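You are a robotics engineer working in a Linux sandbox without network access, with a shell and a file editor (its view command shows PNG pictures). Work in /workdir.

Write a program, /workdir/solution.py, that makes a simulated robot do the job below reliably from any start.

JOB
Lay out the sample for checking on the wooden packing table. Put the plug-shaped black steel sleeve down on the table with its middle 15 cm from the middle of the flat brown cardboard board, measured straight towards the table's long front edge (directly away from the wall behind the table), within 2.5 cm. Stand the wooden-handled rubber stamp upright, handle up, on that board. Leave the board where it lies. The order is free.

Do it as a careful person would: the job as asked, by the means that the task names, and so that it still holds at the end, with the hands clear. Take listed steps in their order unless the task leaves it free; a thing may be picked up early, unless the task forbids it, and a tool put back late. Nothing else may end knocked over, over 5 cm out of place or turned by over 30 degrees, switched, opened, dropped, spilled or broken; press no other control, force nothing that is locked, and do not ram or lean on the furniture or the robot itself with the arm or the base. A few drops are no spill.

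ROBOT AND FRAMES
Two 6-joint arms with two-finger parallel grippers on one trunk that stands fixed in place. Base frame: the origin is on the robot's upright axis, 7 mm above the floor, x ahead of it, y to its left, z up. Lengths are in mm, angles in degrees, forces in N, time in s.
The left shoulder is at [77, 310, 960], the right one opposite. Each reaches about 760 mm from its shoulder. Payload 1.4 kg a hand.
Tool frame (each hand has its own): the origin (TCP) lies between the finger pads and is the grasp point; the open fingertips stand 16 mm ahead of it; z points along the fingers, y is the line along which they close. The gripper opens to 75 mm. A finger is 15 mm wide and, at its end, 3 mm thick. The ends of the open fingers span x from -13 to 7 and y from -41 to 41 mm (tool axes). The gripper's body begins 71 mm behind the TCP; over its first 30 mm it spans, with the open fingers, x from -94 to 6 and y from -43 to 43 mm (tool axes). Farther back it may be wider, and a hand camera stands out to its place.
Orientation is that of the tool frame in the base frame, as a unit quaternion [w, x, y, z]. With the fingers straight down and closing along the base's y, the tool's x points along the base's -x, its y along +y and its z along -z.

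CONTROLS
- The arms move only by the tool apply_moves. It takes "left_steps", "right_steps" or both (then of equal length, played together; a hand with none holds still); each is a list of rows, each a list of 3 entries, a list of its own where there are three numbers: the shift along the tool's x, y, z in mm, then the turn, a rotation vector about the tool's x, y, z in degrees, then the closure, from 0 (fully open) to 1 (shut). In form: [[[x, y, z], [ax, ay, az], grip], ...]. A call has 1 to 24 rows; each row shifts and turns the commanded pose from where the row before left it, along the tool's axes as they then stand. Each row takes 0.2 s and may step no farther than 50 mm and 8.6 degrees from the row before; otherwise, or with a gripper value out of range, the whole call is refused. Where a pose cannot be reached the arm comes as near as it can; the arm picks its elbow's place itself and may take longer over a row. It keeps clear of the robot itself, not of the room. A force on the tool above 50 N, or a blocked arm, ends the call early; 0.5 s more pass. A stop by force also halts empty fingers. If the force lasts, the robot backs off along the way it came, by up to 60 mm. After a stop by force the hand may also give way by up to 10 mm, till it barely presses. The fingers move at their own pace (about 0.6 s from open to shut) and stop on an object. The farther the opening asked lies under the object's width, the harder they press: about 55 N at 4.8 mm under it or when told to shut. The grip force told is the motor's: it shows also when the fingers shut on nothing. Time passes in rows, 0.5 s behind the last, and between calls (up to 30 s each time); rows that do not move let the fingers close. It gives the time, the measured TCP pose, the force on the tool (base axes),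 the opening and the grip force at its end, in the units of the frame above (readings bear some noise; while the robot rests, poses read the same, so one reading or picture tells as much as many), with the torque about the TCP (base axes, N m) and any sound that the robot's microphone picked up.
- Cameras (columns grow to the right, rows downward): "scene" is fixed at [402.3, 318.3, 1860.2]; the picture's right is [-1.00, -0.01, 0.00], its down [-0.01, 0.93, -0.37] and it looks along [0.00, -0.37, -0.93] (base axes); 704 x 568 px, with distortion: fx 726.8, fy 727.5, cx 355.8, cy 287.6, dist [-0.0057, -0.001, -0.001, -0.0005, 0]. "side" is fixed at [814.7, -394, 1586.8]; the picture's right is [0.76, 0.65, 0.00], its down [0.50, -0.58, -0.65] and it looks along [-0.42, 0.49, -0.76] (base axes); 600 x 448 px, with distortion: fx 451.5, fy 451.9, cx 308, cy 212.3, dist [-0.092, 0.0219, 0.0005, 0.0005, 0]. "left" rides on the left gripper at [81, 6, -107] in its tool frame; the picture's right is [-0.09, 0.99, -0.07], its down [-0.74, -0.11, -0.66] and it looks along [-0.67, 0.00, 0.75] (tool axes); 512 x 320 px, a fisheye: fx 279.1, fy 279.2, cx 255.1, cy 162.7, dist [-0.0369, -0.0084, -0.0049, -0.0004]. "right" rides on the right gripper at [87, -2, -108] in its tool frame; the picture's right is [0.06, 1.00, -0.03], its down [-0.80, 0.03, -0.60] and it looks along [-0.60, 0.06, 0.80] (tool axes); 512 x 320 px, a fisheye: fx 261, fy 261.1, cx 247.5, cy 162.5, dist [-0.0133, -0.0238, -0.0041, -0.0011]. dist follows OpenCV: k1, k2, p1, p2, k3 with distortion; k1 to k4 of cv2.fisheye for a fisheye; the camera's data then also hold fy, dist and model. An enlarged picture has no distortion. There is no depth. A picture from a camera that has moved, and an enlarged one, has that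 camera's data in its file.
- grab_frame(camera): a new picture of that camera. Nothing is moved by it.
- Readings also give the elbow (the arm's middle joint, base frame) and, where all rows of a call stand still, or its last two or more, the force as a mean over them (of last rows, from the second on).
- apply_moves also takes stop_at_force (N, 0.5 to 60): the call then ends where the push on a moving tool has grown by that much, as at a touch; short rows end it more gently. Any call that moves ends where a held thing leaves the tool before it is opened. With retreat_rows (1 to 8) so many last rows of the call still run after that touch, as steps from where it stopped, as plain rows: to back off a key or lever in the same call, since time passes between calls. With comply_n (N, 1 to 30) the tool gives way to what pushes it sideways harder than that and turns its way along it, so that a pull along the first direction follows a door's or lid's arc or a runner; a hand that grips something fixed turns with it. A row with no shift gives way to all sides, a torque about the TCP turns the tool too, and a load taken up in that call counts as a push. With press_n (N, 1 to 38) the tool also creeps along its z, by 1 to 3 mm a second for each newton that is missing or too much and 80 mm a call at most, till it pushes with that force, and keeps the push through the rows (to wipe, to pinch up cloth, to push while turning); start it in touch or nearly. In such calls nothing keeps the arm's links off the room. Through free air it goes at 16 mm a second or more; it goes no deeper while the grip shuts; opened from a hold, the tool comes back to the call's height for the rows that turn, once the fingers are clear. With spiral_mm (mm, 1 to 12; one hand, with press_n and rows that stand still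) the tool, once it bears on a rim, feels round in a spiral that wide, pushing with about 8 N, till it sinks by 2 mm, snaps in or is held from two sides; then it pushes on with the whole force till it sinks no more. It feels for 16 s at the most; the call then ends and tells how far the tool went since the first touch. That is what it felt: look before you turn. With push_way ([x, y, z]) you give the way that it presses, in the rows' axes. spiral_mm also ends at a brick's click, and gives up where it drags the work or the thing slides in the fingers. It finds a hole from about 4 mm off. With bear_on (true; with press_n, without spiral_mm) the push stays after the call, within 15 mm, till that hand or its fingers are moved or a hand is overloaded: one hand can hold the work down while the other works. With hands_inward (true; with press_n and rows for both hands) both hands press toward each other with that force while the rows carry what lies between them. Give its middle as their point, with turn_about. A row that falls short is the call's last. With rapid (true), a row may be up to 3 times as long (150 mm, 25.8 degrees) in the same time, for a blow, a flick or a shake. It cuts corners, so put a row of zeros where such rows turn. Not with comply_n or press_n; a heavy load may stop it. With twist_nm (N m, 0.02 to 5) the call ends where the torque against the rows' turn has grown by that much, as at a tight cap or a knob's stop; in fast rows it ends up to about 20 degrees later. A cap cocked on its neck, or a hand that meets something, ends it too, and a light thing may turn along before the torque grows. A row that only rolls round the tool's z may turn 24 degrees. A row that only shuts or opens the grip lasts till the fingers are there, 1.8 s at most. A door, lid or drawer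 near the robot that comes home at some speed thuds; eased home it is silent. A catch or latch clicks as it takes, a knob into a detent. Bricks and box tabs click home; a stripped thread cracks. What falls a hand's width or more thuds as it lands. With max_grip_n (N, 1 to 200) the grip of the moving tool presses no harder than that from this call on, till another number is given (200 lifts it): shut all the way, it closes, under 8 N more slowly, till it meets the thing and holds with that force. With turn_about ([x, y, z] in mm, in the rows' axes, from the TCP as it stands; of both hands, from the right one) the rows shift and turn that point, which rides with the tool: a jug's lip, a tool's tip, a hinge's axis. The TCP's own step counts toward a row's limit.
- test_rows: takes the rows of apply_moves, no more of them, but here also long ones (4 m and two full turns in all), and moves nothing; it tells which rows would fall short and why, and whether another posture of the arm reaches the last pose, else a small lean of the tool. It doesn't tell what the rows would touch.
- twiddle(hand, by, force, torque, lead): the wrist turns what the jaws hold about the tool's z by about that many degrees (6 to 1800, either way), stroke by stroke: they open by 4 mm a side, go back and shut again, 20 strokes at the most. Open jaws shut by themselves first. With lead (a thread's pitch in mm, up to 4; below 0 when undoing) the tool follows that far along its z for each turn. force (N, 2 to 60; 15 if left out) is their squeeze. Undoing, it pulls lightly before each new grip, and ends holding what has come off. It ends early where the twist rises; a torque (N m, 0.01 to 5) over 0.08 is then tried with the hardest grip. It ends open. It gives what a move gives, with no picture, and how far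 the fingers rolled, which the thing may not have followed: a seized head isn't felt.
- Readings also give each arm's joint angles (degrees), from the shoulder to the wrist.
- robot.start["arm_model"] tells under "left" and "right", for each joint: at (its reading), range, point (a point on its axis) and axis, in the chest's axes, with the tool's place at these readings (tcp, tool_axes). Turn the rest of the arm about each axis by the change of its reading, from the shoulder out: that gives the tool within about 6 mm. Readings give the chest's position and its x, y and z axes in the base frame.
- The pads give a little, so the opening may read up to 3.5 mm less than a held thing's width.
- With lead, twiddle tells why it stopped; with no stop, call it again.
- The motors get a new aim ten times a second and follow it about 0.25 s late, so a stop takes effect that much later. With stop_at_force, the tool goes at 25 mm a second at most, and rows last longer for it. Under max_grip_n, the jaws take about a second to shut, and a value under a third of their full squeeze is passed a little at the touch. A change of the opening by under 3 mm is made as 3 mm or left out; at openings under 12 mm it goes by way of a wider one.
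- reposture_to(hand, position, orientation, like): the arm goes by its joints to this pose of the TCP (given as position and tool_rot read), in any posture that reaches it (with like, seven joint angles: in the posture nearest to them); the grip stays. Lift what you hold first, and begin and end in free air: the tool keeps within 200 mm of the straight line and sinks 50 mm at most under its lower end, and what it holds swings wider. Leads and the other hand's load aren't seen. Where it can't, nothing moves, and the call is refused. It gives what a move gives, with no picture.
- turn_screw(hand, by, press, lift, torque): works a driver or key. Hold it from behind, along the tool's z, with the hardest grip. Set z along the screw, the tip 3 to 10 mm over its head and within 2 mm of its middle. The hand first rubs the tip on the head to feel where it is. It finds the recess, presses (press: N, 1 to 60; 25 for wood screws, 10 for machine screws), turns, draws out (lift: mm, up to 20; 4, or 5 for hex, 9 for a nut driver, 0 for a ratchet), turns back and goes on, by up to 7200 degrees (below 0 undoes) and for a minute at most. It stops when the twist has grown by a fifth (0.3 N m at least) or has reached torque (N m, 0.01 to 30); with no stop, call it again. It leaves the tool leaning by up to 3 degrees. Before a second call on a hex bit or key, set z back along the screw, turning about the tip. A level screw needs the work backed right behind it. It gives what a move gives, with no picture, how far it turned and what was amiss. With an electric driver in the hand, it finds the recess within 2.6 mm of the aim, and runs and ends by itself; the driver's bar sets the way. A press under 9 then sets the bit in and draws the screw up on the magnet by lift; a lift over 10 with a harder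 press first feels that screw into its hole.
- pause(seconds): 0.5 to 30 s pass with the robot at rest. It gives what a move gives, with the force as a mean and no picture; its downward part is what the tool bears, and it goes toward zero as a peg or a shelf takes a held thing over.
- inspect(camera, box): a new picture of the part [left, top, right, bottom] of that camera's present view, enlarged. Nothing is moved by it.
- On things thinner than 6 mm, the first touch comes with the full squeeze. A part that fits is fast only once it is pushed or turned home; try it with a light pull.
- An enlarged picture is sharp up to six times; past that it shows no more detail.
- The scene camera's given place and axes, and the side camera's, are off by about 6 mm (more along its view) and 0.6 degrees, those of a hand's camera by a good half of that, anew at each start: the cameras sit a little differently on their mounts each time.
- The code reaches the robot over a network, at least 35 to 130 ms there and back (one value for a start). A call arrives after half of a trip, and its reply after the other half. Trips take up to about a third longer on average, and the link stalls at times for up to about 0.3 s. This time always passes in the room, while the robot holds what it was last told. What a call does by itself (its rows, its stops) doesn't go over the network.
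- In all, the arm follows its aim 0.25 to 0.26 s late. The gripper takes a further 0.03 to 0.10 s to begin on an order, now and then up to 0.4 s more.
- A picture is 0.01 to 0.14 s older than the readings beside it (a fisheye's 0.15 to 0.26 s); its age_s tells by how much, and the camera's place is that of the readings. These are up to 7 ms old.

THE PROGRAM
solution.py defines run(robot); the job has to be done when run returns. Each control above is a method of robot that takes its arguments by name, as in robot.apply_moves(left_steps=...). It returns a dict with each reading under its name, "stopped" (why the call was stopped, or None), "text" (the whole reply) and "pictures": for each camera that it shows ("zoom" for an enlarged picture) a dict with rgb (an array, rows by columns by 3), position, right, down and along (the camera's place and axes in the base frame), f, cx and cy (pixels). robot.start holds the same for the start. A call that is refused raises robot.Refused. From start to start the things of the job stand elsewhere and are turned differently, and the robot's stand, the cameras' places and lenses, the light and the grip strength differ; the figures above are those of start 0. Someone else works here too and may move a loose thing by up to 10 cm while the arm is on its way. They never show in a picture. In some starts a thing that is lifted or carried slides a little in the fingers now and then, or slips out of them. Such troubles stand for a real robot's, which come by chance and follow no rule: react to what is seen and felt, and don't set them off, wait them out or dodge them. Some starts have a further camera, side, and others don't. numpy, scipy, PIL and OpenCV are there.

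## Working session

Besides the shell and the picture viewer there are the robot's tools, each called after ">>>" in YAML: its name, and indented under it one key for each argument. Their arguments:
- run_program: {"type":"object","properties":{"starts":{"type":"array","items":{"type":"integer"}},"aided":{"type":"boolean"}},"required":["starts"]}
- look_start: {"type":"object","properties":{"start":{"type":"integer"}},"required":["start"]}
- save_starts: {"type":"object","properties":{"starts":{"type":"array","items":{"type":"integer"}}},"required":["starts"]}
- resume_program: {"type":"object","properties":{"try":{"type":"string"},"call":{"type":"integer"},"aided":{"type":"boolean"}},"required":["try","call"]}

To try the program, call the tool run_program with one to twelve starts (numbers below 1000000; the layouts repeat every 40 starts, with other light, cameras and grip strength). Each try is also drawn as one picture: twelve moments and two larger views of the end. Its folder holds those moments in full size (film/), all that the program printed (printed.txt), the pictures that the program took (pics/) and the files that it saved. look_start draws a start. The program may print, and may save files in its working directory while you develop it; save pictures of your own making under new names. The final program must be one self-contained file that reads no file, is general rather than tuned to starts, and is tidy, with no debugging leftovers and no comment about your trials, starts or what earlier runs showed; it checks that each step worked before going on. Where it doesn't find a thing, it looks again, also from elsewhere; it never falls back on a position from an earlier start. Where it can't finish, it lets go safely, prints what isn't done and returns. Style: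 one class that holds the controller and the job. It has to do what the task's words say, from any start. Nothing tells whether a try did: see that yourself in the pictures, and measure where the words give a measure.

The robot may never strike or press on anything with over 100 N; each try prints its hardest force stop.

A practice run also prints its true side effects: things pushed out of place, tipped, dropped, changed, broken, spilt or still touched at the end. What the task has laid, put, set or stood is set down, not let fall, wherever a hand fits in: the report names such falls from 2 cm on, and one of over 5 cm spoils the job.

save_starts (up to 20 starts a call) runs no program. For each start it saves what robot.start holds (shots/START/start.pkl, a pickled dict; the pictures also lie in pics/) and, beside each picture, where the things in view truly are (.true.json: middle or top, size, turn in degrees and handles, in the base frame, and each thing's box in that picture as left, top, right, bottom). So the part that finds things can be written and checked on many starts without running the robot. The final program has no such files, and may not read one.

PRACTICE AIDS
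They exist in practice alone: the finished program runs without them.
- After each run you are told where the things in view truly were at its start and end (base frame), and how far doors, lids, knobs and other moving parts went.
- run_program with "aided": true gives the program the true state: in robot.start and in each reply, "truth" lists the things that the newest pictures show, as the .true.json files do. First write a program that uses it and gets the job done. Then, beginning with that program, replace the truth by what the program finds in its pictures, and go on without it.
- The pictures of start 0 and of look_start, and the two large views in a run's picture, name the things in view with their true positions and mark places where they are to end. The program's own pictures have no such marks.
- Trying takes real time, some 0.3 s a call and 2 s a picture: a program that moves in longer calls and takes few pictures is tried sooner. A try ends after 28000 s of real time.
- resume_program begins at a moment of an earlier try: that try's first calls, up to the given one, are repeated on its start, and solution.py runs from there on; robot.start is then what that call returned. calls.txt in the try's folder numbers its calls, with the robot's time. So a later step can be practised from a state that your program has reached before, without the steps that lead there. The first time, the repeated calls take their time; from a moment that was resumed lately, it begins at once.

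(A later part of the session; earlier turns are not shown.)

```bash
cd /workdir && head -c 29000 dev/p4_job.py
```

```text
# ---------------------------------------------------------------- the job

SLEEVE_DISTANCE = 150.0
CARRY_HEIGHT = 27.0  # low, so that a thing that slips has not far to fall
STAND_OFF = 55.0
CREEP = 3.0  # how far the soft wrist lets a thing slide ahead as it is set down
OBSTACLE_HEIGHT = 130.0
ATTEMPTS = 10
CLEAR_MATCH = 0.64
LEAST_MATCH = {"board": 0.48, "stamp": 0.55, "sleeve": 0.62}


class SampleLayout:
    """The controller and the job. A step that fails raises RuntimeError and is tried afresh."""

    def __init__(self, robot):
        self.robot = robot
        self.reading = robot.start
        self.troubles = (RuntimeError, robot.Refused)
        self.arms = [make_arm(robot.start, name) for name in ("left", "right")]
        self.cameras = [name for name in ("scene", "side") if name in robot.start["pictures"]]
        self.things = {}
        self.shifts = {}
        self.edge = None
        self.obstacles = None
        self.camera = None
        self.lenience = 0.0
        self.table_z = TABLE_HEIGHT
        self.scales = None

    def run(self):
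        undone = ["stamp", "sleeve"]
        for attempt in range(ATTEMPTS + 1):
            try:
                self.clear_hands()
                self.survey()
                undone = self.undone()
                if not undone or attempt == ATTEMPTS:
                    break
                self.transfer(undone[0])
            except self.troubles as trouble:
                print(f"Trouble: {trouble}")
        self.clear_hands()
        print("Not in place: " + ", ".join(undone) if undone else "Done.")

    # ------------------------------------------------------------ moving

    def pose(self, arm):
        return read_pose(self.reading, arm.name)

    def angles(self, arm):
        return np.radians(self.reading[arm.name + "_joint angles"])[arm.joints]

    def opening(self, arm):
        return self.reading[arm.name + "_finger_gap"]

    def follow(self, arm, poses, gap=None, **options):
        """Takes the tool through the poses, one a row, while the opening goes to gap."""
        gaps = np.linspace(arm.gap, arm.gap if gap is None else gap, len(poses) + 1)[1:]
        for first in range(0, len(poses), 24):
            rows = []
            for pose, arm.gap in list(zip(poses, gaps))[first:first + 24]:
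                pos, rot = arm.aim
                rows.append([((pose[0] - pos) @ rot).tolist(),
                             np.degrees(turn_vector(rot.T @ pose[1])).tolist(),
                             float(np.clip(1 - arm.gap / FULL_GAP, 0, 1))])
                arm.aim = pose
            self.reading = self.robot.apply_moves(**{arm.name + "_steps": rows}, **options)
            if self.reading["stopped"] or "out of reach" in self.reading["text"]:
                arm.aim, arm.adrift = self.pose(arm), True
                raise RuntimeError(self.reading["stopped"] or f"the {arm.name} arm fell short")

    def move(self, arm, pose, step=20, **options):
        self.follow(arm, straight(arm.aim, within_reach(arm, pose), step), **options)

    def swing(self, arm, pose, gap=None):
        """A long move through free air, by the joints."""
        pose = within_reach(arm, pose)
        start, end = self.angles(arm), inverse(arm, pose)
        count = int(np.degrees(norm(end - start)) / 4.5) + 1
        shares = np.arange(1, count) / count
        self.follow(arm, [forward(arm, start + s * (end - start))[0] for s in shares] + [pose] * 2, gap)

    def glide(self, arm, *poses, gap=None, step=8):
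        """Follows the poses, aiming beyond them by as much as the soft joints now trail."""
        lead = np.clip(arm.aim[0] - self.pose(arm)[0], -12, [12, 12, 18])
        way = [arm.aim]
        for pose in poses:
            way += straight(way[-1], within_reach(arm, shifted(pose, lead)), step)
        self.follow(arm, way[1:] + way[-1:] * 2, gap)

    def trim(self, arm, shift):
        """A small shift, mostly by the wrist, as the big joints stick when they change direction."""
        angles = inverse(arm, within_reach(arm, arm.aim))
        (pos, _), points, axes = forward(arm, angles)
        shares = np.array([1.0, 0.5, 0.5, 3.0, 1.5, 0.0])
        levers = np.cross(axes, pos - points).T * shares
        step = shares * (levers.T @ np.linalg.solve(levers @ levers.T + 60 ** 2 * np.eye(3), shift))
        way = straight(arm.aim, within_reach(arm, forward(arm, angles + step)[0]), 8)
        self.follow(arm, way + way[-1:] * 2)

    def rise(self, arm, height):
        """Lifts the tool until it is read to have risen by the height."""
        top = self.pose(arm)[0][2] + height
        self.move(arm, shifted(arm.aim, UP * (top - arm.aim[0][2])), 8)
        for _ in range(3):
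            missing = top - self.pose(arm)[0][2]
            if missing > 3:
                self.move(arm, shifted(arm.aim, UP * missing), 8)

    def touch_down(self, arm, level=-np.inf):
        """Lowers the tool until it stops following, then takes the load off what it rests on.

        The joints also stick in free air, so above the expected level it has to stop for longer.
        """
        start = self.pose(arm)[0]
        heights, back = [start[2]], np.zeros(2)
        while len(heights) < 40:
            self.move(arm, shifted(arm.aim, np.r_[back, -4]))
            pos = self.pose(arm)[0]
            stalls = np.sum(np.subtract(heights, pos[2]) < 2.5)
            heights.append(pos[2])
            back = np.clip((start - pos)[:2] / 2, -2, 2)
            lag, sunk = pos[2] - arm.aim[0][2], start[2] - pos[2] > 9
            if (stalls >= 3 and lag > (13 if sunk else 22)
                    or stalls >= 2 and sunk and pos[2] < level + 5 * (stalls - 1)):
                self.move(arm, shifted(arm.aim, UP * max(lag - 3, 5)), 8)
                return
        raise RuntimeError("the hand doesn't meet the table")

    def reachable(self, arm, pose_at, pitches):
        """The first pose that the arm reaches among those for the pitches (degrees)."""
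        poses = (pose_at(np.radians(pitch)) for pitch in pitches)
        return next((pose for pose in poses if inverse(arm, pose) is not None), None)

    def park(self, arm):
        """Lifts the hand and draws it back, clear of the table and of the cameras' view."""
        if arm.parked:
            return
        pos, rot = arm.aim
        side = np.cross(outward(arm, pos), UP)
        height = self.table_z + (130 if self.scales else 180)
        way, tilt = [], 0
        for z in np.arange(pos[2] + 15, height, 15):
            for tilt in range(tilt, tilt + 8, 2):
                pose = np.r_[pos[:2], z], turn(side * np.radians(tilt)) @ rot
                if inverse(arm, pose) is not None:
                    break
            else:
                pos = pos + 12 * np.cross(side, UP)
                pose = np.r_[pos[:2], z], pose[1]
            way.append(pose)
        self.follow(arm, way)
        rest = np.r_[arm.points[0, :2] + [175, 0], 1085], attitude(0, np.radians(30))
        self.swing(arm, rest, FULL_GAP)
        if arm.adrift:
            self.reading = self.robot.reposture_to(
                hand=arm.name, position=rest[0].tolist(), like=self.reading[arm.name + "_joint angles"],
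                orientation=np.roll(Rotation.from_matrix(rest[1]).as_quat(), 1).tolist())
        arm.parked, arm.adrift = True, False

    def clear_hands(self):
        """Leaves both hands empty and at rest, whatever they were doing."""
        for arm in self.arms:
            for step in [self.put_back, self.let_go] * arm.engaged + [self.park] * 2:
                try:
                    step(arm)
                except self.troubles as trouble:
                    print(f"Trouble: {trouble}")

    # ------------------------------------------------------------ looking

    def look(self, camera, box=None):
        """A new picture, with the robot's own arms marked as hiding what lies behind them."""
        carrier = next((arm for arm in self.arms if arm.name == camera), None)
        if box is None:
            view = make_view(self.robot.grab_frame(camera=camera)["pictures"][camera])
        else:
            view = make_view(self.robot.inspect(camera=camera, box=box)["pictures"]["zoom"])
        if carrier and carrier.lens_shift is None and carrier.gap == FULL_GAP and box is None:
            carrier.lens_shift = find_lens_shift(view, self.pose(carrier), self.opening(carrier))
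        if carrier and carrier.lens_shift is not None:
            view.pos += self.pose(carrier)[1] @ carrier.lens_shift
        parts = []
        for arm in [carrier] if carrier else self.arms:
            pos, rot = self.pose(arm)
            hand = [pos + part @ rot.T for part in hand_parts(self.opening(arm))]
            joints = forward(arm, self.angles(arm))[1]
            link = lathe((30, -42), (52, 0), (30, 42))
            links = [np.vstack([a + link, b + link]) for a, b in zip(joints, joints[1:])]
            parts += hand[:3] if carrier else hand + links
        view.hidden = covered_by(view, parts)
        view.camera = camera
        return view

    def overview(self, camera):
        """A new picture, with the table in it."""
        view = self.look(camera)
        view.wood, edge = find_table(view, self.table_z)
        view.edge = edge if edge and camera in self.cameras else self.edge
        return view

    def examine(self, view, guess):
        """Measures a thing in an enlarged picture of where it seems to be; None if it isn't there.

        A match counts for more where the thing was last seen or left.
        """
        half = (170 if guess.kind == "board" else 130) * pixels_per_mm(view, guess.pos)
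        half = min(half, min(view.size) / 2)
        middle = np.clip(project(view, guess.pos)[0], half, view.size - half)
        box = [int(value) for value in np.r_[middle - half, middle + half]]
        thing = measure(self.look(view.camera, box), guess, view.edge)
        if thing and self.things and norm(thing.pos - self.things[thing.kind].pos) < 35:
            thing.match += 0.08
        return thing if thing and thing.match > LEAST_MATCH[thing.kind] - self.lenience else None

    def search(self, view, kind):
        """The best of the places where the thing seems to be, or None."""
        if view.edge is None or not view.wood.any():
            return None
        fits, scale = [], self.scales[kind] if self.scales else 1
        for guess in candidates(view, kind, scale)[:4]:
            thing = self.examine(view, guess)
            if thing:
                fits.append(thing)
                if thing.match > LEAST_MATCH[kind] + 0.14:
                    break
        return max(fits, key=lambda thing: thing.match, default=None)

    def overviews(self):
        """Pictures of the table: the fixed cameras' first, then more with a hand held out over it."""
        yield from map(self.overview, self.cameras)
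        ahead = heading(-self.edge.out) if self.edge else 0
        for arm in self.arms:
            for azimuth in ahead + np.radians([-30, 20]) * np.sign(arm.points[0, 1]):
                spot = np.r_[arm.points[0, :2], self.table_z + 240] + turn(UP * azimuth) @ [380, 0, 0]
                pose = self.reachable(arm, lambda pitch: (spot, attitude(azimuth, pitch)), range(0, 60, 5))
                if pose and spot[1] * np.sign(arm.points[0, 1]) > -60:
                    arm.parked = False
                    self.swing(arm, pose)
                    yield from map(self.overview, [*self.cameras, arm.name])
            self.park(arm)

    def survey(self):
        """Finds the table's front edge, the board, the stamp and the sleeve.

        What only a further picture shows is placed by what that has in common with the first.
        """
        things = {}
        for view in self.overviews():
            found = [thing for thing in (self.search(view, kind) for kind in KINDS) if thing]
            if not things:
                first, self.edge = view, view.edge
            shifts = [things[thing.kind].pos - thing.pos for thing in found if thing.kind in things]
            shift = np.mean([shift for shift in shifts if norm(shift) < 90] or [np.zeros(3)], axis=0)
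            for thing in found:
                things.setdefault(thing.kind, changed(thing, pos=thing.pos + shift))
            if len(things) == len(KINDS):
                break
        else:
            self.lenience = min(self.lenience + 0.04, 0.12)
            raise RuntimeError("can't see the " + " or the ".join(set(KINDS) - set(things)))
        self.things, self.camera = things, first.camera
        if not self.scales:
            self.size_up(first.pos)
        self.obstacles = find_obstacles(first)
        for kind, thing in things.items():
            thing.scale = self.scales[kind]

    def size_up(self, eye):
        """Reckons the things' scale and the table's height from how large the things look."""
        scale = np.median([thing.scale for thing in self.things.values()])
        factor = eye[2] / (TABLE_HEIGHT * scale + eye[2] - self.table_z)
        for thing in self.things.values():
            thing.pos = eye + factor * (thing.pos - eye)
        self.scales = {kind: factor * (thing.scale + 2 * scale) / 3 for kind, thing in self.things.items()}
        self.edge.point = eye + factor * (self.edge.point - eye)
        self.table_z = self.edge.point[2]

    def sight(self, arm, expected, reach=25, least=0.45):
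        """Where the hand's camera sees the thing, in the frame of that arm's readings."""
        view = self.look(arm.name)
        if expected.kind == "board":
            view.hidden |= covered_by(view, placed_parts(self.in_hand(arm)))
        thing = track(view, expected, self.edge, reach)
        if thing.match < least:
            raise RuntimeError(f"the {expected.kind} isn't where it was expected")
        return thing

    def check_unmoved(self, kind, shift, limit):
        """Asks for a new survey if a thing is seen far off. The same shift again is the camera's error."""
        earlier, self.shifts[kind] = self.shifts.get(kind, np.zeros(3)), shift
        if norm(shift[:2]) > limit and norm((shift - earlier)[:2]) > 15:
            raise RuntimeError(f"the {kind} seems to have been moved")

    # ------------------------------------------------------------ planning

    def goal(self, kind):
        board = self.things["board"]
        if kind == "stamp":
            return placed(board, UP * BOARD_SIZE[2])
        return board.pos + SLEEVE_DISTANCE * self.edge.out

    def undone(self):
        stamp, sleeve, board = (self.things[kind] for kind in ("stamp", "sleeve", "board"))
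        off_middle = np.abs((stamp.pos - board.pos) @ board.rot)[:2]
        done = {"stamp": stamp.shape == "stamp" and np.all(off_middle < [40, 18]),
                "sleeve": norm((sleeve.pos - self.goal("sleeve"))[:2]) < 16}
        return [kind for kind in done if not done[kind]]

    def grasp_pose(self, thing, plan):
        """The tool's pose round the stamp's knob, or round a lying thing, tips on the table."""
        if thing.shape == "stamp":
            return grip_point(thing) + 2 * plan.take[:, 0], plan.take
        lie = wrap(2 * (heading(thing.rot[:, 0]) - plan.lie)) / 2
        rot = turn(UP * lie) @ plan.take
        pose = grip_point(thing) + rot[:, 0] + turn(UP * lie) @ plan.short, rot
        return backed(pose, (lowest_tip(pose) - thing.pos[2]) / rot[2, 2])

    def room(self, kind, points, poses):
        """How near points fixed to the tool come, at these poses, to obstacles and the other thing."""
        points = np.vstack([pos + points @ rot.T for pos, rot in poses])
        low = points[points[:, 2] < self.table_z + OBSTACLE_HEIGHT, :2]
        other = self.things["sleeve" if kind == "stamp" else "stamp"]
        return np.min(self.obstacles.query(low, distance_upper_bound=200)[0] - 10,
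                      initial=distance_from(other, points))

    def stop_cost(self, plan, kind, pose, heights):
        """What speaks against taking or leaving a thing at this pose; infinite if it can't be done."""
        hand = hand_points(plan.gap)
        headroom = pose[0][2] + np.min(hand[hand[:, 2] < -30] @ pose[1][2]) - self.table_z
        if headroom < 0:
            return np.inf
        read, slacks = shifted(pose, plan.arm.offset), []
        for needed in [shifted(read, UP * z) for z in heights] + [backed(read, STAND_OFF)]:
            angles = inverse(plan.arm, needed)
            if angles is None:
                return np.inf
            slacks.append(slack(plan.arm, angles))
        room = self.room(kind, hand, [pose, backed(pose, STAND_OFF)])
        lacking = np.maximum(0, [35 - room, 32 - headroom, 36 - min(slacks), 14 - min(slacks)])
        return lacking @ [1.0, 0.8, 0.6, 1.5]

    def takes(self, arm, thing, final):
        """The ways to take hold of the thing. A steep lean reaches far but costs accuracy.

        A fallen stamp that is to end upright is taken with a backward lean, and tipped up by flip.
        """
        here, lie = bearing(arm, thing.pos), heading(thing.rot[:, 0])
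        plan = SimpleNamespace(arm=arm, gap=FULL_GAP, flip=np.zeros(3), short=np.zeros(3))
        if thing.shape == "stamp":
            return [changed(plan, take=attitude(here + swerve, np.radians(pitch)),
                            cost=pitch + 8 * abs(swerve))
                    for pitch in range(30, 69, 2) for swerve in np.radians([0, -25, 25])]
        if thing.kind == "stamp" and final:
            return [changed(plan, gap=62, lie=lie, take=attitude(lie, np.radians(pitch)), cost=0,
                            flip=-np.radians(min(90, 68 - pitch)) * thing.rot[:, 1])
                    for pitch in (-28, -22, -16)]
        lie = here + wrap(2 * (lie - here)) / 2
        return [changed(plan, gap=54, lie=lie, take=attitude(lie + skew, np.radians(pitch)),
                        short=turn(UP * lie) @ [-short, 0, 0], cost=pitch + short + 70 * abs(skew))
                for pitch in range(15, 52, 3) for short in (0, 18)
                for skew in np.radians([0, -12, 12, -24, 24])]

    def puts(self, plan, thing, goal, swerves):
        """The ways to leave the thing at the goal: its turn on the way, and its grip point's target.

        The stamp may go a little along the board, where that spares the arm a long reach.
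        """
        along = self.things["board"].rot[:, 0]
        along = along * np.sign((plan.arm.points[0] - goal) @ along)
        straight_on = wrap(bearing(plan.arm, goal) + np.pi / 2 - heading(plan.take[:, 1]))
        options = []
        for swerve in swerves or [0, -0.44, 0.44, -straight_on]:
            change = turn(UP * (straight_on + swerve)) @ turn(plan.flip)
            rest = KNOB * thing.scale if plan.flip.any() else change @ (grip_point(thing) - thing.pos)
            option = changed(plan, change=change, target=goal + rest,
                             cost=plan.cost + 8 * abs(swerve) + 9 * abs(straight_on + swerve))
            options.append(option)
            if thing.shape == "stamp":
                option.cost += 20 * norm(np.cross(change @ thing.rot[:, 0], along))
                options.append(changed(option, target=option.target + 22 * along, cost=option.cost + 12))
        return options

    def plan(self, thing, goal, arms, swerves=None):
        """The best way to take the thing to the goal with one of the arms, or None.

        With swerves the goal is only a stop on the way, where the hand is turned by one of them.
        """
        best = SimpleNamespace(cost=np.inf)
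        for plan in sorted((plan for arm in arms for plan in self.takes(arm, thing, not swerves)),
                           key=lambda plan: plan.cost):
            if plan.cost > best.cost:
                break
            pos, rot = self.grasp_pose(thing, plan)
            plan.cost += self.stop_cost(plan, thing.kind, (pos, rot), [10])
            for option in self.puts(plan, thing, goal, swerves):
                if option.cost < best.cost:
                    put = option.target + option.change @ (pos - grip_point(thing)), option.change @ rot
                    option.cost += self.stop_cost(option, thing.kind, put, [25, -25])
                    best = min(best, option, key=lambda plan: plan.cost)
        return changed(best, goal=goal, swerves=swerves) if best.cost < np.inf else None

    def relay(self, thing, goal):
        """A way to a bare spot near the table's edge from where the thing can go on, or None."""
        along = np.cross(self.edge.out, UP)
        nearest = self.edge.point - 85 * self.edge.out + along * ((thing.pos - self.edge.point) @ along)
        for spot in (nearest + d * along for d in sorted(range(-480, 481, 60), key=abs)):
            clear = min(self.room(thing.kind, np.zeros((1, 3)), [(spot, np.eye(3))]),
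                        distance_from(self.things["board"], spot[None]))
            if clear < 70 or min(norm(spot - arm.points[0]) for arm in self.arms) > 560:
                continue
            for swerve in np.radians([0, -80, 80]):
                plan = self.plan(thing, spot, self.arms, [swerve])
                if plan and self.plan(changed(thing, pos=spot, rot=plan.change @ thing.rot), goal, self.arms):
                    return plan
        return None

    def route(self, arm, end):
        """Poses that carry the held thing over the table, round or over the other loose thing."""
        start = self.pose(arm)[0], arm.aim[1]
        held = [placed(arm.holding, part) for part in SHAPES[arm.holding.shape].parts]
        points = np.vstack([hand_points(30), *held, (held[0] + held[0].mean(axis=0)) / 2])
        aside = unit(np.cross(end[0] - start[0], UP))
        direct = [start] + straight(start, end, 14)
        bow = np.sin(np.linspace(0, np.pi, len(direct))).clip(0) ** 0.6
        ways = []
        for bulge in [aside * d for d in (0, 40, -40, 80, -80, 130, -130)] + [UP * 20]:
            corners = [shifted(pose, share * bulge) for pose, share in zip(direct, bow)]
            beyond = [(pos - arm.offset - self.edge.point) @ self.edge.out for pos, _ in corners]
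            if ways and (max(beyond) > max(-30, beyond[0], beyond[-1]) + 1
                         or any(inverse(arm, pose) is None for pose in corners)):
                continue
            way = [pose for a, b in zip(corners, corners[1:]) for pose in straight(a, b, 16)]
            ways.append((min(22, self.room(arm.holding.kind, points,
                                           [shifted(pose, -arm.offset) for pose in way])), way))
        return max(ways, key=lambda option: round(option[0] / 3))[1]

    # ------------------------------------------------------------ handling

    def transfer(self, kind):
        thing, goal = self.things[kind], self.goal(kind)
        plan = self.plan(thing, goal, self.arms) or self.relay(thing, goal)
        if plan is None:
            raise RuntimeError(f"no arm can take the {kind} to its place")
        seen = self.approach(plan, thing)
        plan = self.plan(thing, plan.goal, [plan.arm], plan.swerves) or plan
        seen = self.line_up(plan, seen) if thing.shape == "stamp" else self.straddle(plan, seen)
        self.grip(plan.arm, seen)
        self.lift(plan)
        self.carry(plan)
        self.touch_down(plan.arm, self.above(plan)[0][2] - CARRY_HEIGHT)
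        thing.pos = plan.goal
        self.let_go(plan.arm)

    def approach(self, plan, thing):
        """Looks at the thing from a safe height, then from just in front of it."""
        arm = plan.arm
        expected = changed(thing, pos=thing.pos + arm.offset / 2)

        def lookout(pitch):
            rot = attitude(heading(plan.take[:, 2]), pitch)
            return grip_point(expected) - rot @ [-42, 0, 125], rot

        pose = self.reachable(arm, lookout, range(24, 60, 4))
        if pose is None:
            raise RuntimeError(f"can't get a close view of the {thing.kind}")
        arm.parked = False
        self.swing(arm, pose, FULL_GAP)
        seen = self.sight(arm, expected, 55)
        arm.engaged = True
        self.glide(arm, backed(self.grasp_pose(seen, plan), STAND_OFF), gap=plan.gap)
        seen = self.sight(arm, seen)
        self.check_unmoved(thing.kind, seen.pos - thing.pos, 35)
        arm.offset = seen.pos - thing.pos
        return seen

    def line_up(self, plan, seen):
        """Brings the open fingers round the standing stamp's knob."""
        arm = plan.arm
        for distance in (32, 14, 1):
            self.glide(arm, backed(self.grasp_pose(seen, plan), distance))
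            seen = self.sight(arm, seen)
        for _ in range(6):
            pos, rot = self.pose(arm)
            miss = (self.grasp_pose(seen, plan)[0] - pos) @ rot
            if np.all(np.abs(miss + [0, 0, 2]) < [3, 3, 7]):
                return seen
            if miss[2] > 5:
                self.glide(arm, (pos + rot @ (0.8 * miss), arm.aim[1]))
            else:
                self.trim(arm, rot @ np.clip(miss, -10, 10))
            seen = self.sight(arm, seen)
        raise RuntimeError("the fingers don't line up with the stamp")

    def straddle(self, plan, seen):
        """Sets the open fingertips on the table on both sides of a lying thing."""
        arm = plan.arm
        self.glide(arm, shifted(self.grasp_pose(seen, plan), 30 * UP))
        seen = self.sight(arm, seen)
        for _ in range(4):
            pos, rot = self.grasp_pose(seen, plan)
            self.glide(arm, (np.r_[pos[:2], self.pose(arm)[0][2]], rot))
            self.touch_down(arm)
            with suppress(RuntimeError):
                seen = self.sight(arm, seen, 15, CLEAR_MATCH)
            miss = (self.grasp_pose(seen, plan)[0] - self.pose(arm)[0]) @ seen.rot
            if np.all(np.abs(miss[:2]) < [9 if seen.kind == "sleeve" else 4, 6]):
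                return seen
            self.rise(arm, 16)
        raise RuntimeError(f"the fingers don't line up with the {seen.kind}")

    def grip(self, arm, seen):
        """Shuts the fingers, which centres the thing between them and squares the sleeve to them."""
        arm.offset = seen.pos - self.things[seen.kind].pos
        width = SHAPES[seen.shape].width * seen.scale
        self.follow(arm, [arm.aim] * 4, width + 2)
        self.follow(arm, [arm.aim] * 2, 0, max_grip_n=45)
        if abs(self.opening(arm) - width + 1.5) > 5:
            raise RuntimeError(f"the grip on the {seen.kind} isn't good")
        pos, rot = self.pose(arm)
        arm.holding = held = changed(seen, pos=np.zeros(3), rot=rot.T @ seen.rot)
        if held.kind == "sleeve":
            held.rot = turn(np.cross(held.rot[:, 0], held.rot[:, 0] * [1, 0, 1])) @ held.rot
        held.pos = (grip_point(seen) - pos) @ rot * [1, 0, 1] - grip_point(held)
        arm.source = pos + UP * CARRY_HEIGHT, arm.aim[1]

    def in_hand(self, arm):
        pos, rot = self.pose(arm)
        return changed(arm.holding, pos=pos + rot @ arm.holding.pos, rot=rot @ arm.holding.rot)

    def check_hold(self, arm):
        """Feels that the thing is still held and, if the picture is clear, sees how it now sits."""
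        if self.opening(arm) < 8:
            raise RuntimeError(f"the {arm.holding.kind} has slipped out")
        pos, rot = self.pose(arm)
        with suppress(RuntimeError):
            seen = self.sight(arm, self.in_hand(arm), 20, CLEAR_MATCH)
            arm.holding = changed(seen, pos=(seen.pos - pos) @ rot, rot=rot.T @ seen.rot)

    def convey(self, arm, end):
        """Carries the held thing low over the table, in legs, so that the arm's sag is made up for."""
        way = self.route(arm, end)
        for first in range(0, len(way), 4):
            self.glide(arm, *way[first:first + 4], step=17)

    def check_board(self, arm):
        """Sees that the board still lies there; under the held stamp, by the hand's camera if it can."""
        board = self.things["board"]
        if arm.holding.kind == "stamp":
            with suppress(RuntimeError):
                arm.offset = self.sight(arm, changed(board, pos=board.pos + arm.offset), 40).pos - board.pos
                return
        seen = self.search(self.overview(self.camera), "board")
        if seen and norm(seen.pos - board.pos) < 130:
            self.check_unmoved("board", seen.pos - board.pos, 20)

    def lift(self, plan):
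        """Lifts the gripped thing a little; a fallen stamp goes higher and is tipped half-way up."""
        arm = plan.arm
        plan.put = plan.change @ arm.aim[1]
        self.rise(arm, CARRY_HEIGHT)
        self.check_hold(arm)
        if plan.flip.any():
            self.move(arm, (arm.aim[0] + 46 * UP, turn(plan.flip / 2) @ arm.aim[1]), 12)

    def above(self, plan):
        """The tool's pose with the held thing just above its target."""
        spot = plan.target + plan.arm.offset + UP * CARRY_HEIGHT - CREEP * unit(plan.put[:, 2] * [1, 1, 0])
        return within_reach(plan.arm, (spot - plan.put @ grip_point(plan.ar
```

```bash
cd /workdir && tail -c +29001 dev/p4_job.py
```

```text
m.holding), plan.put))

    def carry(self, plan):
        """Takes the held thing to just above its target, looking there whether that still holds."""
        arm = plan.arm
        self.convey(arm, self.above(plan))
        for _ in range(3):
            self.check_hold(arm)
            self.check_board(arm)
            miss = (self.above(plan)[0] - self.pose(arm)[0]) * [1, 1, 0]
            if norm(miss) < 6:
                break
            self.move(arm, shifted(arm.aim, miss), 8)

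    def put_back(self, arm):
        """Returns what the hand still holds to the bare spot where it was taken."""
        if arm.holding and self.opening(arm) > 8:
            try:
                self.convey(arm, arm.source)
            finally:
                self.touch_down(arm, arm.source[0][2] - CARRY_HEIGHT)

    def let_go(self, arm):
        """Opens the fingers gently and draws them back."""
        width, arm.holding, arm.engaged = self.opening(arm), None, False
        if arm.gap < width - 6:
            arm.gap = width - 6
            self.follow(arm, [arm.aim] * 4, width + 8)
        self.follow(arm, [arm.aim] * 3, max(arm.gap, 58))
        self.move(arm, shifted(backed(arm.aim, STAND_OFF), 15 * UP), 12)


def run(robot):
    SampleLayout(robot).run()
```

>>> run_program:
  starts: [96]
  aided: true

```text
start 96: the program ran to its end; ended at 120 s after 100 calls; force stops 0; side effects: none; picture: runs/016_start96/film.png
truly, at the start (base frame, mm): steel sleeve middle [580.0, 204.0, 923.0], turned 178.0 degrees; packing table top top [685.0, 111.0, 911.0], turned -86.0 degrees; rubber stamp middle [407.0, -234.0, 951.0], turned -77.0 degrees; cardboard offcut middle [592.0, -12.0, 914.0], turned 94.0 degrees; cardboard crumb middle [456.0, -306.0, 913.0], turned -144.0 degrees; cardboard crumb middle [506.0, -292.0, 913.0], turned -98.0 degrees; batch card middle [505.0, -469.0, 912.0], turned -115.0 degrees; shop scale tare button middle [469.0, 512.0, 977.0], slid to -0.0 (shut 0.0, open 2.0); cardboard crumb middle [545.0, -226.0, 913.0], turned -138.0 degrees; cardboard crumb middle [570.0, -266.0, 913.0], turned 106.0 degrees; cardboard crumb middle [569.0, -183.0, 913.0], turned -139.0 degrees; cardboard crumb middle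 [546.0, -143.0, 913.0], turned 99.0 degrees; shop scale middle [616.0, 577.0, 1128.0], turned -89.0 degrees
truly, at the end (base frame, mm): steel sleeve middle [447.0, -21.0, 923.0], turned 177.0 degrees; packing table top top [685.0, 111.0, 911.0], turned -86.0 degrees; rubber stamp middle [600.0, -8.0, 956.0], turned -83.0 degrees; cardboard offcut middle [595.0, -10.0, 914.0], turned 94.0 degrees; cardboard crumb middle [456.0, -306.0, 913.0], turned -144.0 degrees; cardboard crumb middle [506.0, -292.0, 913.0], turned -98.0 degrees; shop scale tare button middle [469.0, 512.0, 977.0], slid to -0.0 (shut 0.0, open 2.0); batch card middle [505.0, -469.0, 912.0], turned -115.0 degrees; cardboard crumb middle [545.0, -226.0, 913.0], turned -138.0 degrees; cardboard crumb middle [570.0, -266.0, 913.0], turned 106.0 degrees; cardboard crumb middle [546.0, -143.0, 913.0], turned 99.0 degrees; cardboard crumb middle [569.0, -183.0, 913.0], turned -139.0 degrees
truly, parts that move: shop scale tare button slides from 0 (shut) to 2 (open) mm: -0 at the start, -0 to -0 on the way, -0 at the end
```

```bash
cd /workdir && python3 dev/sm.py 16; ls runs
```

```text
== 016_start96
SURVEY c8 scene dz -11 dout -0.1 | board (-12 -9) m0.75 | stamp (-14 -9) m0.78 | sleeve (-10 -11) m0.92 sl.err (139 225) st.err (-209 203)
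   c12 stamp right pitch 54 az 35 turn -6 cost 59 | .81 .86 .80 .81 .84(-2 0 -0) H.77(-2 0 -1)f25 H.82(-2 -0 -1)f32 B.72(3 4 -2) T-28(3 2) foot 5 tilt 0
S m0.75 m0.79 sl.err (136 223) st.err (1 -5)
   c53 sleeve left pitch 30 az -3 turn 0 cost 35 | .82 .79 .84 T-14(-1 0) .83(-1 -2 10) H.76(2 -5 8)f24 H.71(1 -5 7)f23 T-24(5 -3) foot 0 tilt 1
S m0.79 m0.79 sl.err (2 1) st.err (2 -6)
Done.
RESULT t 118 sleeve err 2 stamp (2 -5) relyaw 3.0 tilt 0
003_start0
004_start0
005_start0
006_start0
007_start0
007_start2
008_start1
008_start2
008_start4
008_start9
009_start2
010_start1
010_start4
010_start9
011_start10
011_start12
011_start14
011_start15
011_start8
011_start9
012_start23
012_start24
012_start25
012_start26
012_start27
012_start9
013_start43
013_start45
013_start46
013_start47
013_start51
013_start53
013_start56
013_start57
016_start96
```

>>> run_program:
  starts: [1,2,14,15,18,19,20,21]
  aided: true

```text
start 1: the program ran to its end; ended at 123 s after 108 calls; force stops 0; side effects: none; picture: runs/017_start1/film.png
truly, at the start (base frame, mm): steel sleeve middle [639.0, 211.0, 923.0], turned 179.0 degrees; packing table top top [694.0, -61.0, 911.0], turned -92.0 degrees; rubber stamp middle [416.0, -123.0, 951.0], turned 159.0 degrees; cardboard offcut middle [612.0, -29.0, 913.0], turned 88.0 degrees; cardboard crumb middle [422.0, -450.0, 913.0], turned -151.0 degrees; cardboard crumb middle [474.0, -441.0, 913.0], turned -104.0 degrees; batch card middle [451.0, -589.0, 912.0], turned -96.0 degrees; shop scale tare button middle [538.0, 469.0, 977.0], slid to -0.0 (shut 0.0, open 2.0); cardboard crumb middle [519.0, -380.0, 913.0], turned -144.0 degrees; cardboard crumb middle [540.0, -422.0, 913.0], turned 99.0 degrees;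 cardboard crumb middle [548.0, -340.0, 913.0], turned -145.0 degrees; cardboard crumb middle [529.0, -298.0, 913.0], turned 93.0 degrees; shop scale middle [698.0, 465.0, 1126.0], turned -114.0 degrees
truly, at the end (base frame, mm): steel sleeve middle [466.0, -36.0, 923.0], turned 179.0 degrees; packing table top top [694.0, -61.0, 911.0], turned -92.0 degrees; rubber stamp middle [618.0, -28.0, 956.0], turned 158.0 degrees; cardboard offcut middle [612.0, -29.0, 913.0], turned 88.0 degrees; cardboard crumb middle [422.0, -450.0, 913.0], turned -151.0 degrees; cardboard crumb middle [474.0, -441.0, 913.0], turned -104.0 degrees; cardboard crumb middle [529.0, -298.0, 913.0], turned 93.0 degrees; cardboard crumb middle [519.0, -380.0, 913.0], turned -144.0 degrees; cardboard crumb middle [548.0, -340.0, 913.0], turned -145.0 degrees; shop scale tare button middle [538.0, 469.0, 977.0], slid to -0.0 (shut 0.0, open 2.0); cardboard crumb middle [540.0, -422.0, 913.0], turned 99.0 degrees; batch card middle [451.0, -589.0, 912.0], turned -96.0 degrees
truly, parts that move: shop scale tare button slides from 0 (shut) to 2 (open) mm: -0 at the start, -0 to -0 on the way, -0 at the end

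start 2: the program ran to its end; ended at 123 s after 102 calls; force stops 0; side effects: none; picture: runs/017_start2/film.png
truly, at the start (base frame, mm): steel sleeve middle [618.0, 79.0, 888.0], turned 162.0 degrees; packing table top top [665.0, -137.0, 877.0], turned -94.0 degrees; rubber stamp middle [549.0, -234.0, 915.0], turned 111.0 degrees; cardboard offcut middle [598.0, -90.0, 879.0], turned 86.0 degrees; cardboard crumb middle [388.0, -494.0, 879.0], turned -153.0 degrees; cardboard crumb middle [439.0, -488.0, 879.0], turned -106.0 degrees; cardboard crumb middle [485.0, -432.0, 879.0], turned -146.0 degrees; cardboard crumb middle [504.0, -473.0, 879.0], turned 97.0 degrees; cardboard crumb middle [497.0, -355.0, 879.0], turned 91.0 degrees; batch card middle [462.0, -638.0, 878.0], turned -141.0 degrees; cardboard crumb middle [514.0, -396.0, 879.0], turned -147.0 degrees; shop scale tare button middle [640.0, 237.0, 940.0], slid to -0.0 (shut 0.0, open 2.0); shop scale middle [690.0, 381.0, 1082.0], turned -42.0 degrees
truly, at the end (base frame, mm): steel sleeve middle [456.0, -79.0, 888.0], turned 162.0 degrees; packing table top top [665.0, -137.0, 877.0], turned -94.0 degrees; rubber stamp middle [596.0, -86.0, 920.0], turned 100.0 degrees; cardboard offcut middle [598.0, -90.0, 879.0], turned 86.0 degrees; cardboard crumb middle [388.0, -494.0, 879.0], turned -153.0 degrees; cardboard crumb middle [497.0, -355.0, 879.0], turned 91.0 degrees; cardboard crumb middle [439.0, -488.0, 879.0], turned -106.0 degrees; cardboard crumb middle [485.0, -432.0, 879.0], turned -146.0 degrees; cardboard crumb middle [514.0, -396.0, 879.0], turned -147.0 degrees; cardboard crumb middle [504.0, -473.0, 879.0], turned 97.0 degrees; shop scale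 tare button middle [640.0, 237.0, 940.0], slid to -0.0 (shut 0.0, open 2.0)
truly, parts that move: shop scale tare button slides from 0 (shut) to 2 (open) mm: -0 at the start, -0 to -0 on the way, -0 at the end

start 14: the program ran to its end; ended at 128 s after 112 calls; force stops 0; side effects: none; picture: runs/017_start14/film.png
truly, at the start (base frame, mm): steel sleeve middle [390.0, 171.0, 846.0], turned 163.0 degrees; packing table top top [683.0, -85.0, 835.0], turned -89.0 degrees; rubber stamp middle [480.0, -250.0, 872.0], turned -72.0 degrees; cardboard offcut middle [660.0, -157.0, 837.0], turned 91.0 degrees; shop scale tare button middle [446.0, 397.0, 896.0], slid to -0.0 (shut 0.0, open 2.0); cardboard crumb middle [540.0, -311.0, 837.0], turned 96.0 degrees; cardboard crumb middle [447.0, -455.0, 837.0], turned -148.0 degrees; cardboard crumb middle [534.0, -387.0, 837.0], turned -141.0 degrees; cardboard crumb middle [559.0, -348.0, 837.0], turned -142.0 degrees; cardboard crumb middle [495.0, -445.0, 837.0], turned -101.0 degrees; shop scale middle [594.0, 406.0, 1035.0], turned -109.0 degrees; cardboard crumb middle [556.0, -424.0, 837.0], turned 102.0 degrees; batch card middle [524.0, -575.0, 836.0], turned -115.0 degrees
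truly, at the end (base frame, mm): steel sleeve middle [518.0, -159.0, 846.0], turned 136.0 degrees; packing table top top [683.0, -85.0, 835.0], turned -89.0 degrees; rubber stamp middle [659.0, -151.0, 877.0], turned -71.0 degrees; cardboard offcut middle [660.0, -157.0, 837.0], turned 91.0 degrees; shop scale tare button middle [446.0, 397.0, 896.0], slid to -0.0 (shut 0.0, open 2.0); cardboard crumb middle [447.0, -455.0, 837.0], turned -148.0 degrees; cardboard crumb middle [495.0, -445.0, 837.0], turned -101.0 degrees; cardboard crumb middle [540.0, -311.0, 837.0], turned 96.0 degrees; cardboard crumb middle [534.0, -387.0, 837.0], turned -141.0 degrees; cardboard crumb middle [559.0, -348.0, 837.0], turned -142.0 degrees; cardboard crumb middle [556.0, -424.0, 837.0], turned 102.0 degrees; shop scale middle [594.0, 406.0, 1035.0], turned -109.0 degrees
truly, parts that move: shop scale tare button slides from 0 (shut) to 2 (open) mm: -0 at the start, -0 to -0 on the way, -0 at the end

start 15: the program ran to its end; ended at 126 s after 104 calls; force stops 0; side effects: none; picture: runs/017_start15/film.png
truly, at the start (base frame, mm): steel sleeve middle [467.0, 223.0, 882.0], turned 174.0 degrees; packing table top top [674.0, 206.0, 871.0], turned -89.0 degrees; rubber stamp middle [376.0, -105.0, 909.0], turned -165.0 degrees; cardboard offcut middle [725.0, 132.0, 873.0], turned 91.0 degrees; cardboard crumb middle [428.0, -179.0, 873.0], turned -148.0 degrees; batch card middle [472.0, -381.0, 872.0], turned -48.0 degrees; cardboard crumb middle [477.0, -168.0, 873.0], turned -101.0 degrees; cardboard crumb middle [541.0, -147.0, 872.0], turned 102.0 degrees; cardboard crumb middle [518.0, -108.0, 873.0], turned -142.0 degrees; cardboard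 crumb middle [545.0, -69.0, 873.0], turned -142.0 degrees; cardboard crumb middle [525.0, -29.0, 872.0], turned 96.0 degrees; shop scale tare button middle [590.0, 593.0, 934.0], slid to -0.0 (shut 0.0, open 2.0); ink pad middle [761.0, -354.0, 878.0], turned -64.0 degrees
truly, at the end (base frame, mm): steel sleeve middle [580.0, 127.0, 883.0], turned 174.0 degrees; packing table top top [674.0, 206.0, 871.0], turned -89.0 degrees; rubber stamp middle [725.0, 126.0, 914.0], turned -102.0 degrees; cardboard offcut middle [725.0, 132.0, 873.0], turned 91.0 degrees; cardboard crumb middle [428.0, -179.0, 873.0], turned -148.0 degrees; batch card middle [472.0, -381.0, 872.0], turned -48.0 degrees; cardboard crumb middle [477.0, -168.0, 873.0], turned -101.0 degrees; cardboard crumb middle [518.0, -108.0, 873.0], turned -142.0 degrees; cardboard crumb middle [541.0, -147.0, 872.0], turned 102.0 degrees; cardboard crumb middle [545.0, -69.0, 873.0], turned -142.0 degrees
truly, parts that move: shop scale tare button slides from 0 (shut) to 2 (open) mm: -0 at the start, -0 to -0 on the way, -0 at the end

start 18: the program ran to its end; ended at 121 s after 109 calls; force stops 0; side effects: none; picture: runs/017_start18/film.png
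truly, at the start (base frame, mm): steel sleeve middle [501.0, 152.0, 862.0], turned -171.0 degrees; packing table top top [747.0, 18.0, 851.0], turned -91.0 degrees; rubber stamp middle [438.0, -218.0, 889.0], turned 151.0 degrees; cardboard offcut middle [677.0, -2.0, 853.0], turned 89.0 degrees; cardboard crumb middle [494.0, -354.0, 852.0], turned -150.0 degrees; cardboard crumb middle [593.0, -209.0, 853.0], turned 94.0 degrees; shop scale tare button middle [612.0, 630.0, 913.0], slid to -0.0 (shut 0.0, open 2.0); cardboard crumb middle [584.0, -287.0, 853.0], turned -144.0 degrees; cardboard crumb middle [542.0, -345.0, 853.0], turned -104.0 degrees; cardboard crumb middle [611.0, -249.0, 853.0], turned -144.0 degrees
truly, at the end (base frame, mm): steel sleeve middle [531.0, 8.0, 862.0], turned 146.0 degrees; packing table top top [747.0, 18.0, 851.0], turned -91.0 degrees; rubber stamp middle [672.0, 8.0, 893.0], turned 141.0 degrees; cardboard offcut middle [677.0, -2.0, 853.0], turned 89.0 degrees; cardboard crumb middle [494.0, -354.0, 852.0], turned -150.0 degrees; cardboard crumb middle [542.0, -345.0, 853.0], turned -104.0 degrees; cardboard crumb middle [584.0, -287.0, 853.0], turned -144.0 degrees; cardboard crumb middle [593.0, -209.0, 853.0], turned 94.0 degrees; cardboard crumb middle [605.0, -327.0, 853.0], turned 100.0 degrees; cardboard crumb middle [611.0, -249.0, 853.0], turned -144.0 degrees
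truly, parts that move: shop scale tare button slides from 0 (shut) to 2 (open) mm: -0 at the start, -0 to -0 on the way, -0 at the end

start 19: the program ran to its end; ended at 120 s after 100 calls; force stops 0; side effects: none; picture: runs/017_start19/film.png
truly, at the start (base frame, mm): steel sleeve middle [531.0, 81.0, 871.0], turned -177.0 degrees; packing table top top [666.0, -93.0, 859.0], turned -92.0 degrees; rubber stamp middle [423.0, -346.0, 897.0], turned -140.0 degrees; cardboard offcut middle [591.0, -77.0, 862.0], turned 88.0 degrees; cardboard crumb middle [402.0, -458.0, 861.0], turned -151.0 degrees; cardboard crumb middle [506.0, -316.0, 861.0], turned 92.0 degrees; cardboard crumb middle [452.0, -450.0, 861.0], turned -105.0 degrees; cardboard crumb middle [495.0, -393.0, 861.0], turned -145.0 degrees; cardboard crumb middle [523.0, -356.0, 861.0], turned -145.0 degrees; shop scale tare button middle [592.0, 415.0, 922.0], slid to -0.0 (shut 0.0, open 2.0); cardboard crumb middle [515.0, -433.0, 861.0], turned 99.0 degrees; shop scale middle [739.0, 384.0, 1063.0], turned -124.0 degrees; batch card middle [447.0, -681.0, 860.0], turned -112.0 degrees
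truly, at the end (base frame, mm): steel sleeve middle [451.0, -63.0, 871.0], turned 134.0 degrees; packing table top top [666.0, -93.0, 859.0], turned -92.0 degrees; rubber stamp middle [594.0, -80.0, 902.0], turned -110.0 degrees; cardboard offcut middle [591.0, -77.0, 862.0], turned 88.0 degrees; cardboard crumb middle [402.0, -458.0, 861.0], turned -151.0 degrees; cardboard crumb middle [452.0, -450.0, 861.0], turned -105.0 degrees; cardboard crumb middle [506.0, -316.0, 861.0], turned 92.0 degrees; cardboard crumb middle [495.0, -393.0, 861.0], turned -145.0 degrees; cardboard crumb middle [523.0, -356.0, 861.0], turned -145.0 degrees; cardboard crumb middle [515.0, -433.0, 861.0], turned 99.0 degrees
truly, parts that move: shop scale tare button slides from 0 (shut) to 2 (open) mm: -0 at the start, -0 to -0 on the way, -0 at the end

start 20: the program ran to its end; ended at 124 s after 109 calls; force stops 0; side effects: none; picture: runs/017_start20/film.png
truly, at the start (base frame, mm): steel sleeve middle [415.0, 41.0, 854.0], turned -173.0 degrees; packing table top top [700.0, -53.0, 842.0], turned -89.0 degrees; rubber stamp middle [441.0, -90.0, 879.0], turned 14.0 degrees; cardboard offcut middle [709.0, 100.0, 845.0], turned 91.0 degrees; cardboard crumb middle [557.0, -280.0, 844.0], turned 96.0 degrees; shop scale tare button middle [562.0, 465.0, 904.0], slid to -0.0 (shut 0.0, open 2.0); cardboard crumb middle [576.0, -318.0, 844.0], turned -142.0 degrees; cardboard crumb middle [552.0, -356.0, 844.0], turned -141.0 degrees; cardboard crumb middle [465.0, -424.0, 844.0], turned -148.0 degrees
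truly, at the end (base frame, mm): steel sleeve middle [562.0, 95.0, 854.0], turned 157.0 degrees; packing table top top [700.0, -53.0, 842.0], turned -89.0 degrees; rubber stamp middle [711.0, 105.0, 884.0], turned 19.0 degrees; cardboard offcut middle [709.0, 100.0, 845.0], turned 91.0 degrees; cardboard crumb middle [465.0, -424.0, 844.0], turned -148.0 degrees; cardboard crumb middle [512.0, -414.0, 844.0], turned -101.0 degrees; cardboard crumb middle [552.0, -356.0, 844.0], turned -141.0 degrees; cardboard crumb middle [557.0, -280.0, 844.0], turned 96.0 degrees; shop scale tare button middle [562.0, 465.0, 904.0], slid to -0.0 (shut 0.0, open 2.0); cardboard crumb middle [576.0, -318.0, 844.0], turned -142.0 degrees; cardboard crumb middle [573.0, -394.0, 844.0], turned 102.0 degrees
truly, parts that move: shop scale tare button slides from 0 (shut) to 2 (open) mm: -0 at the start, -0 to -0 on the way, -0 at the end

start 21: the program ran to its end; ended at 111 s after 100 calls; force stops 0; side effects: none; picture: runs/017_start21/film.png
truly, at the start (base frame, mm): steel sleeve middle [459.0, 140.0, 844.0], turned -180.0 degrees; packing table top top [751.0, 95.0, 833.0], turned -90.0 degrees; rubber stamp middle [419.0, -165.0, 870.0], turned -91.0 degrees; cardboard offcut middle [608.0, 10.0, 835.0], turned 90.0 degrees; cardboard crumb middle [507.0, -273.0, 835.0], turned -149.0 degrees; cardboard crumb middle [555.0, -264.0, 835.0], turned -102.0 degrees; cardboard crumb middle [603.0, -130.0, 835.0], turned 95.0 degrees; cardboard crumb middle [596.0, -206.0, 835.0], turned -143.0 degrees; cardboard crumb middle [622.0, -168.0, 835.0], turned -143.0 degrees; cardboard crumb middle [617.0, -245.0, 835.0], turned 101.0 degrees
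truly, at the end (base frame, mm): steel sleeve middle [465.0, 18.0, 844.0], turned 169.0 degrees; packing table top top [751.0, 95.0, 833.0], turned -90.0 degrees; rubber stamp middle [601.0, 7.0, 875.0], turned -91.0 degrees; cardboard offcut middle [608.0, 10.0, 835.0], turned 90.0 degrees; cardboard crumb middle [507.0, -273.0, 835.0], turned -149.0 degrees; cardboard crumb middle [555.0, -264.0, 835.0], turned -102.0 degrees
truly, parts that move: shop scale tare button slides from 0 (shut) to 2 (open) mm: -0 at the start, -0 to -0 on the way, -0 at the end
```

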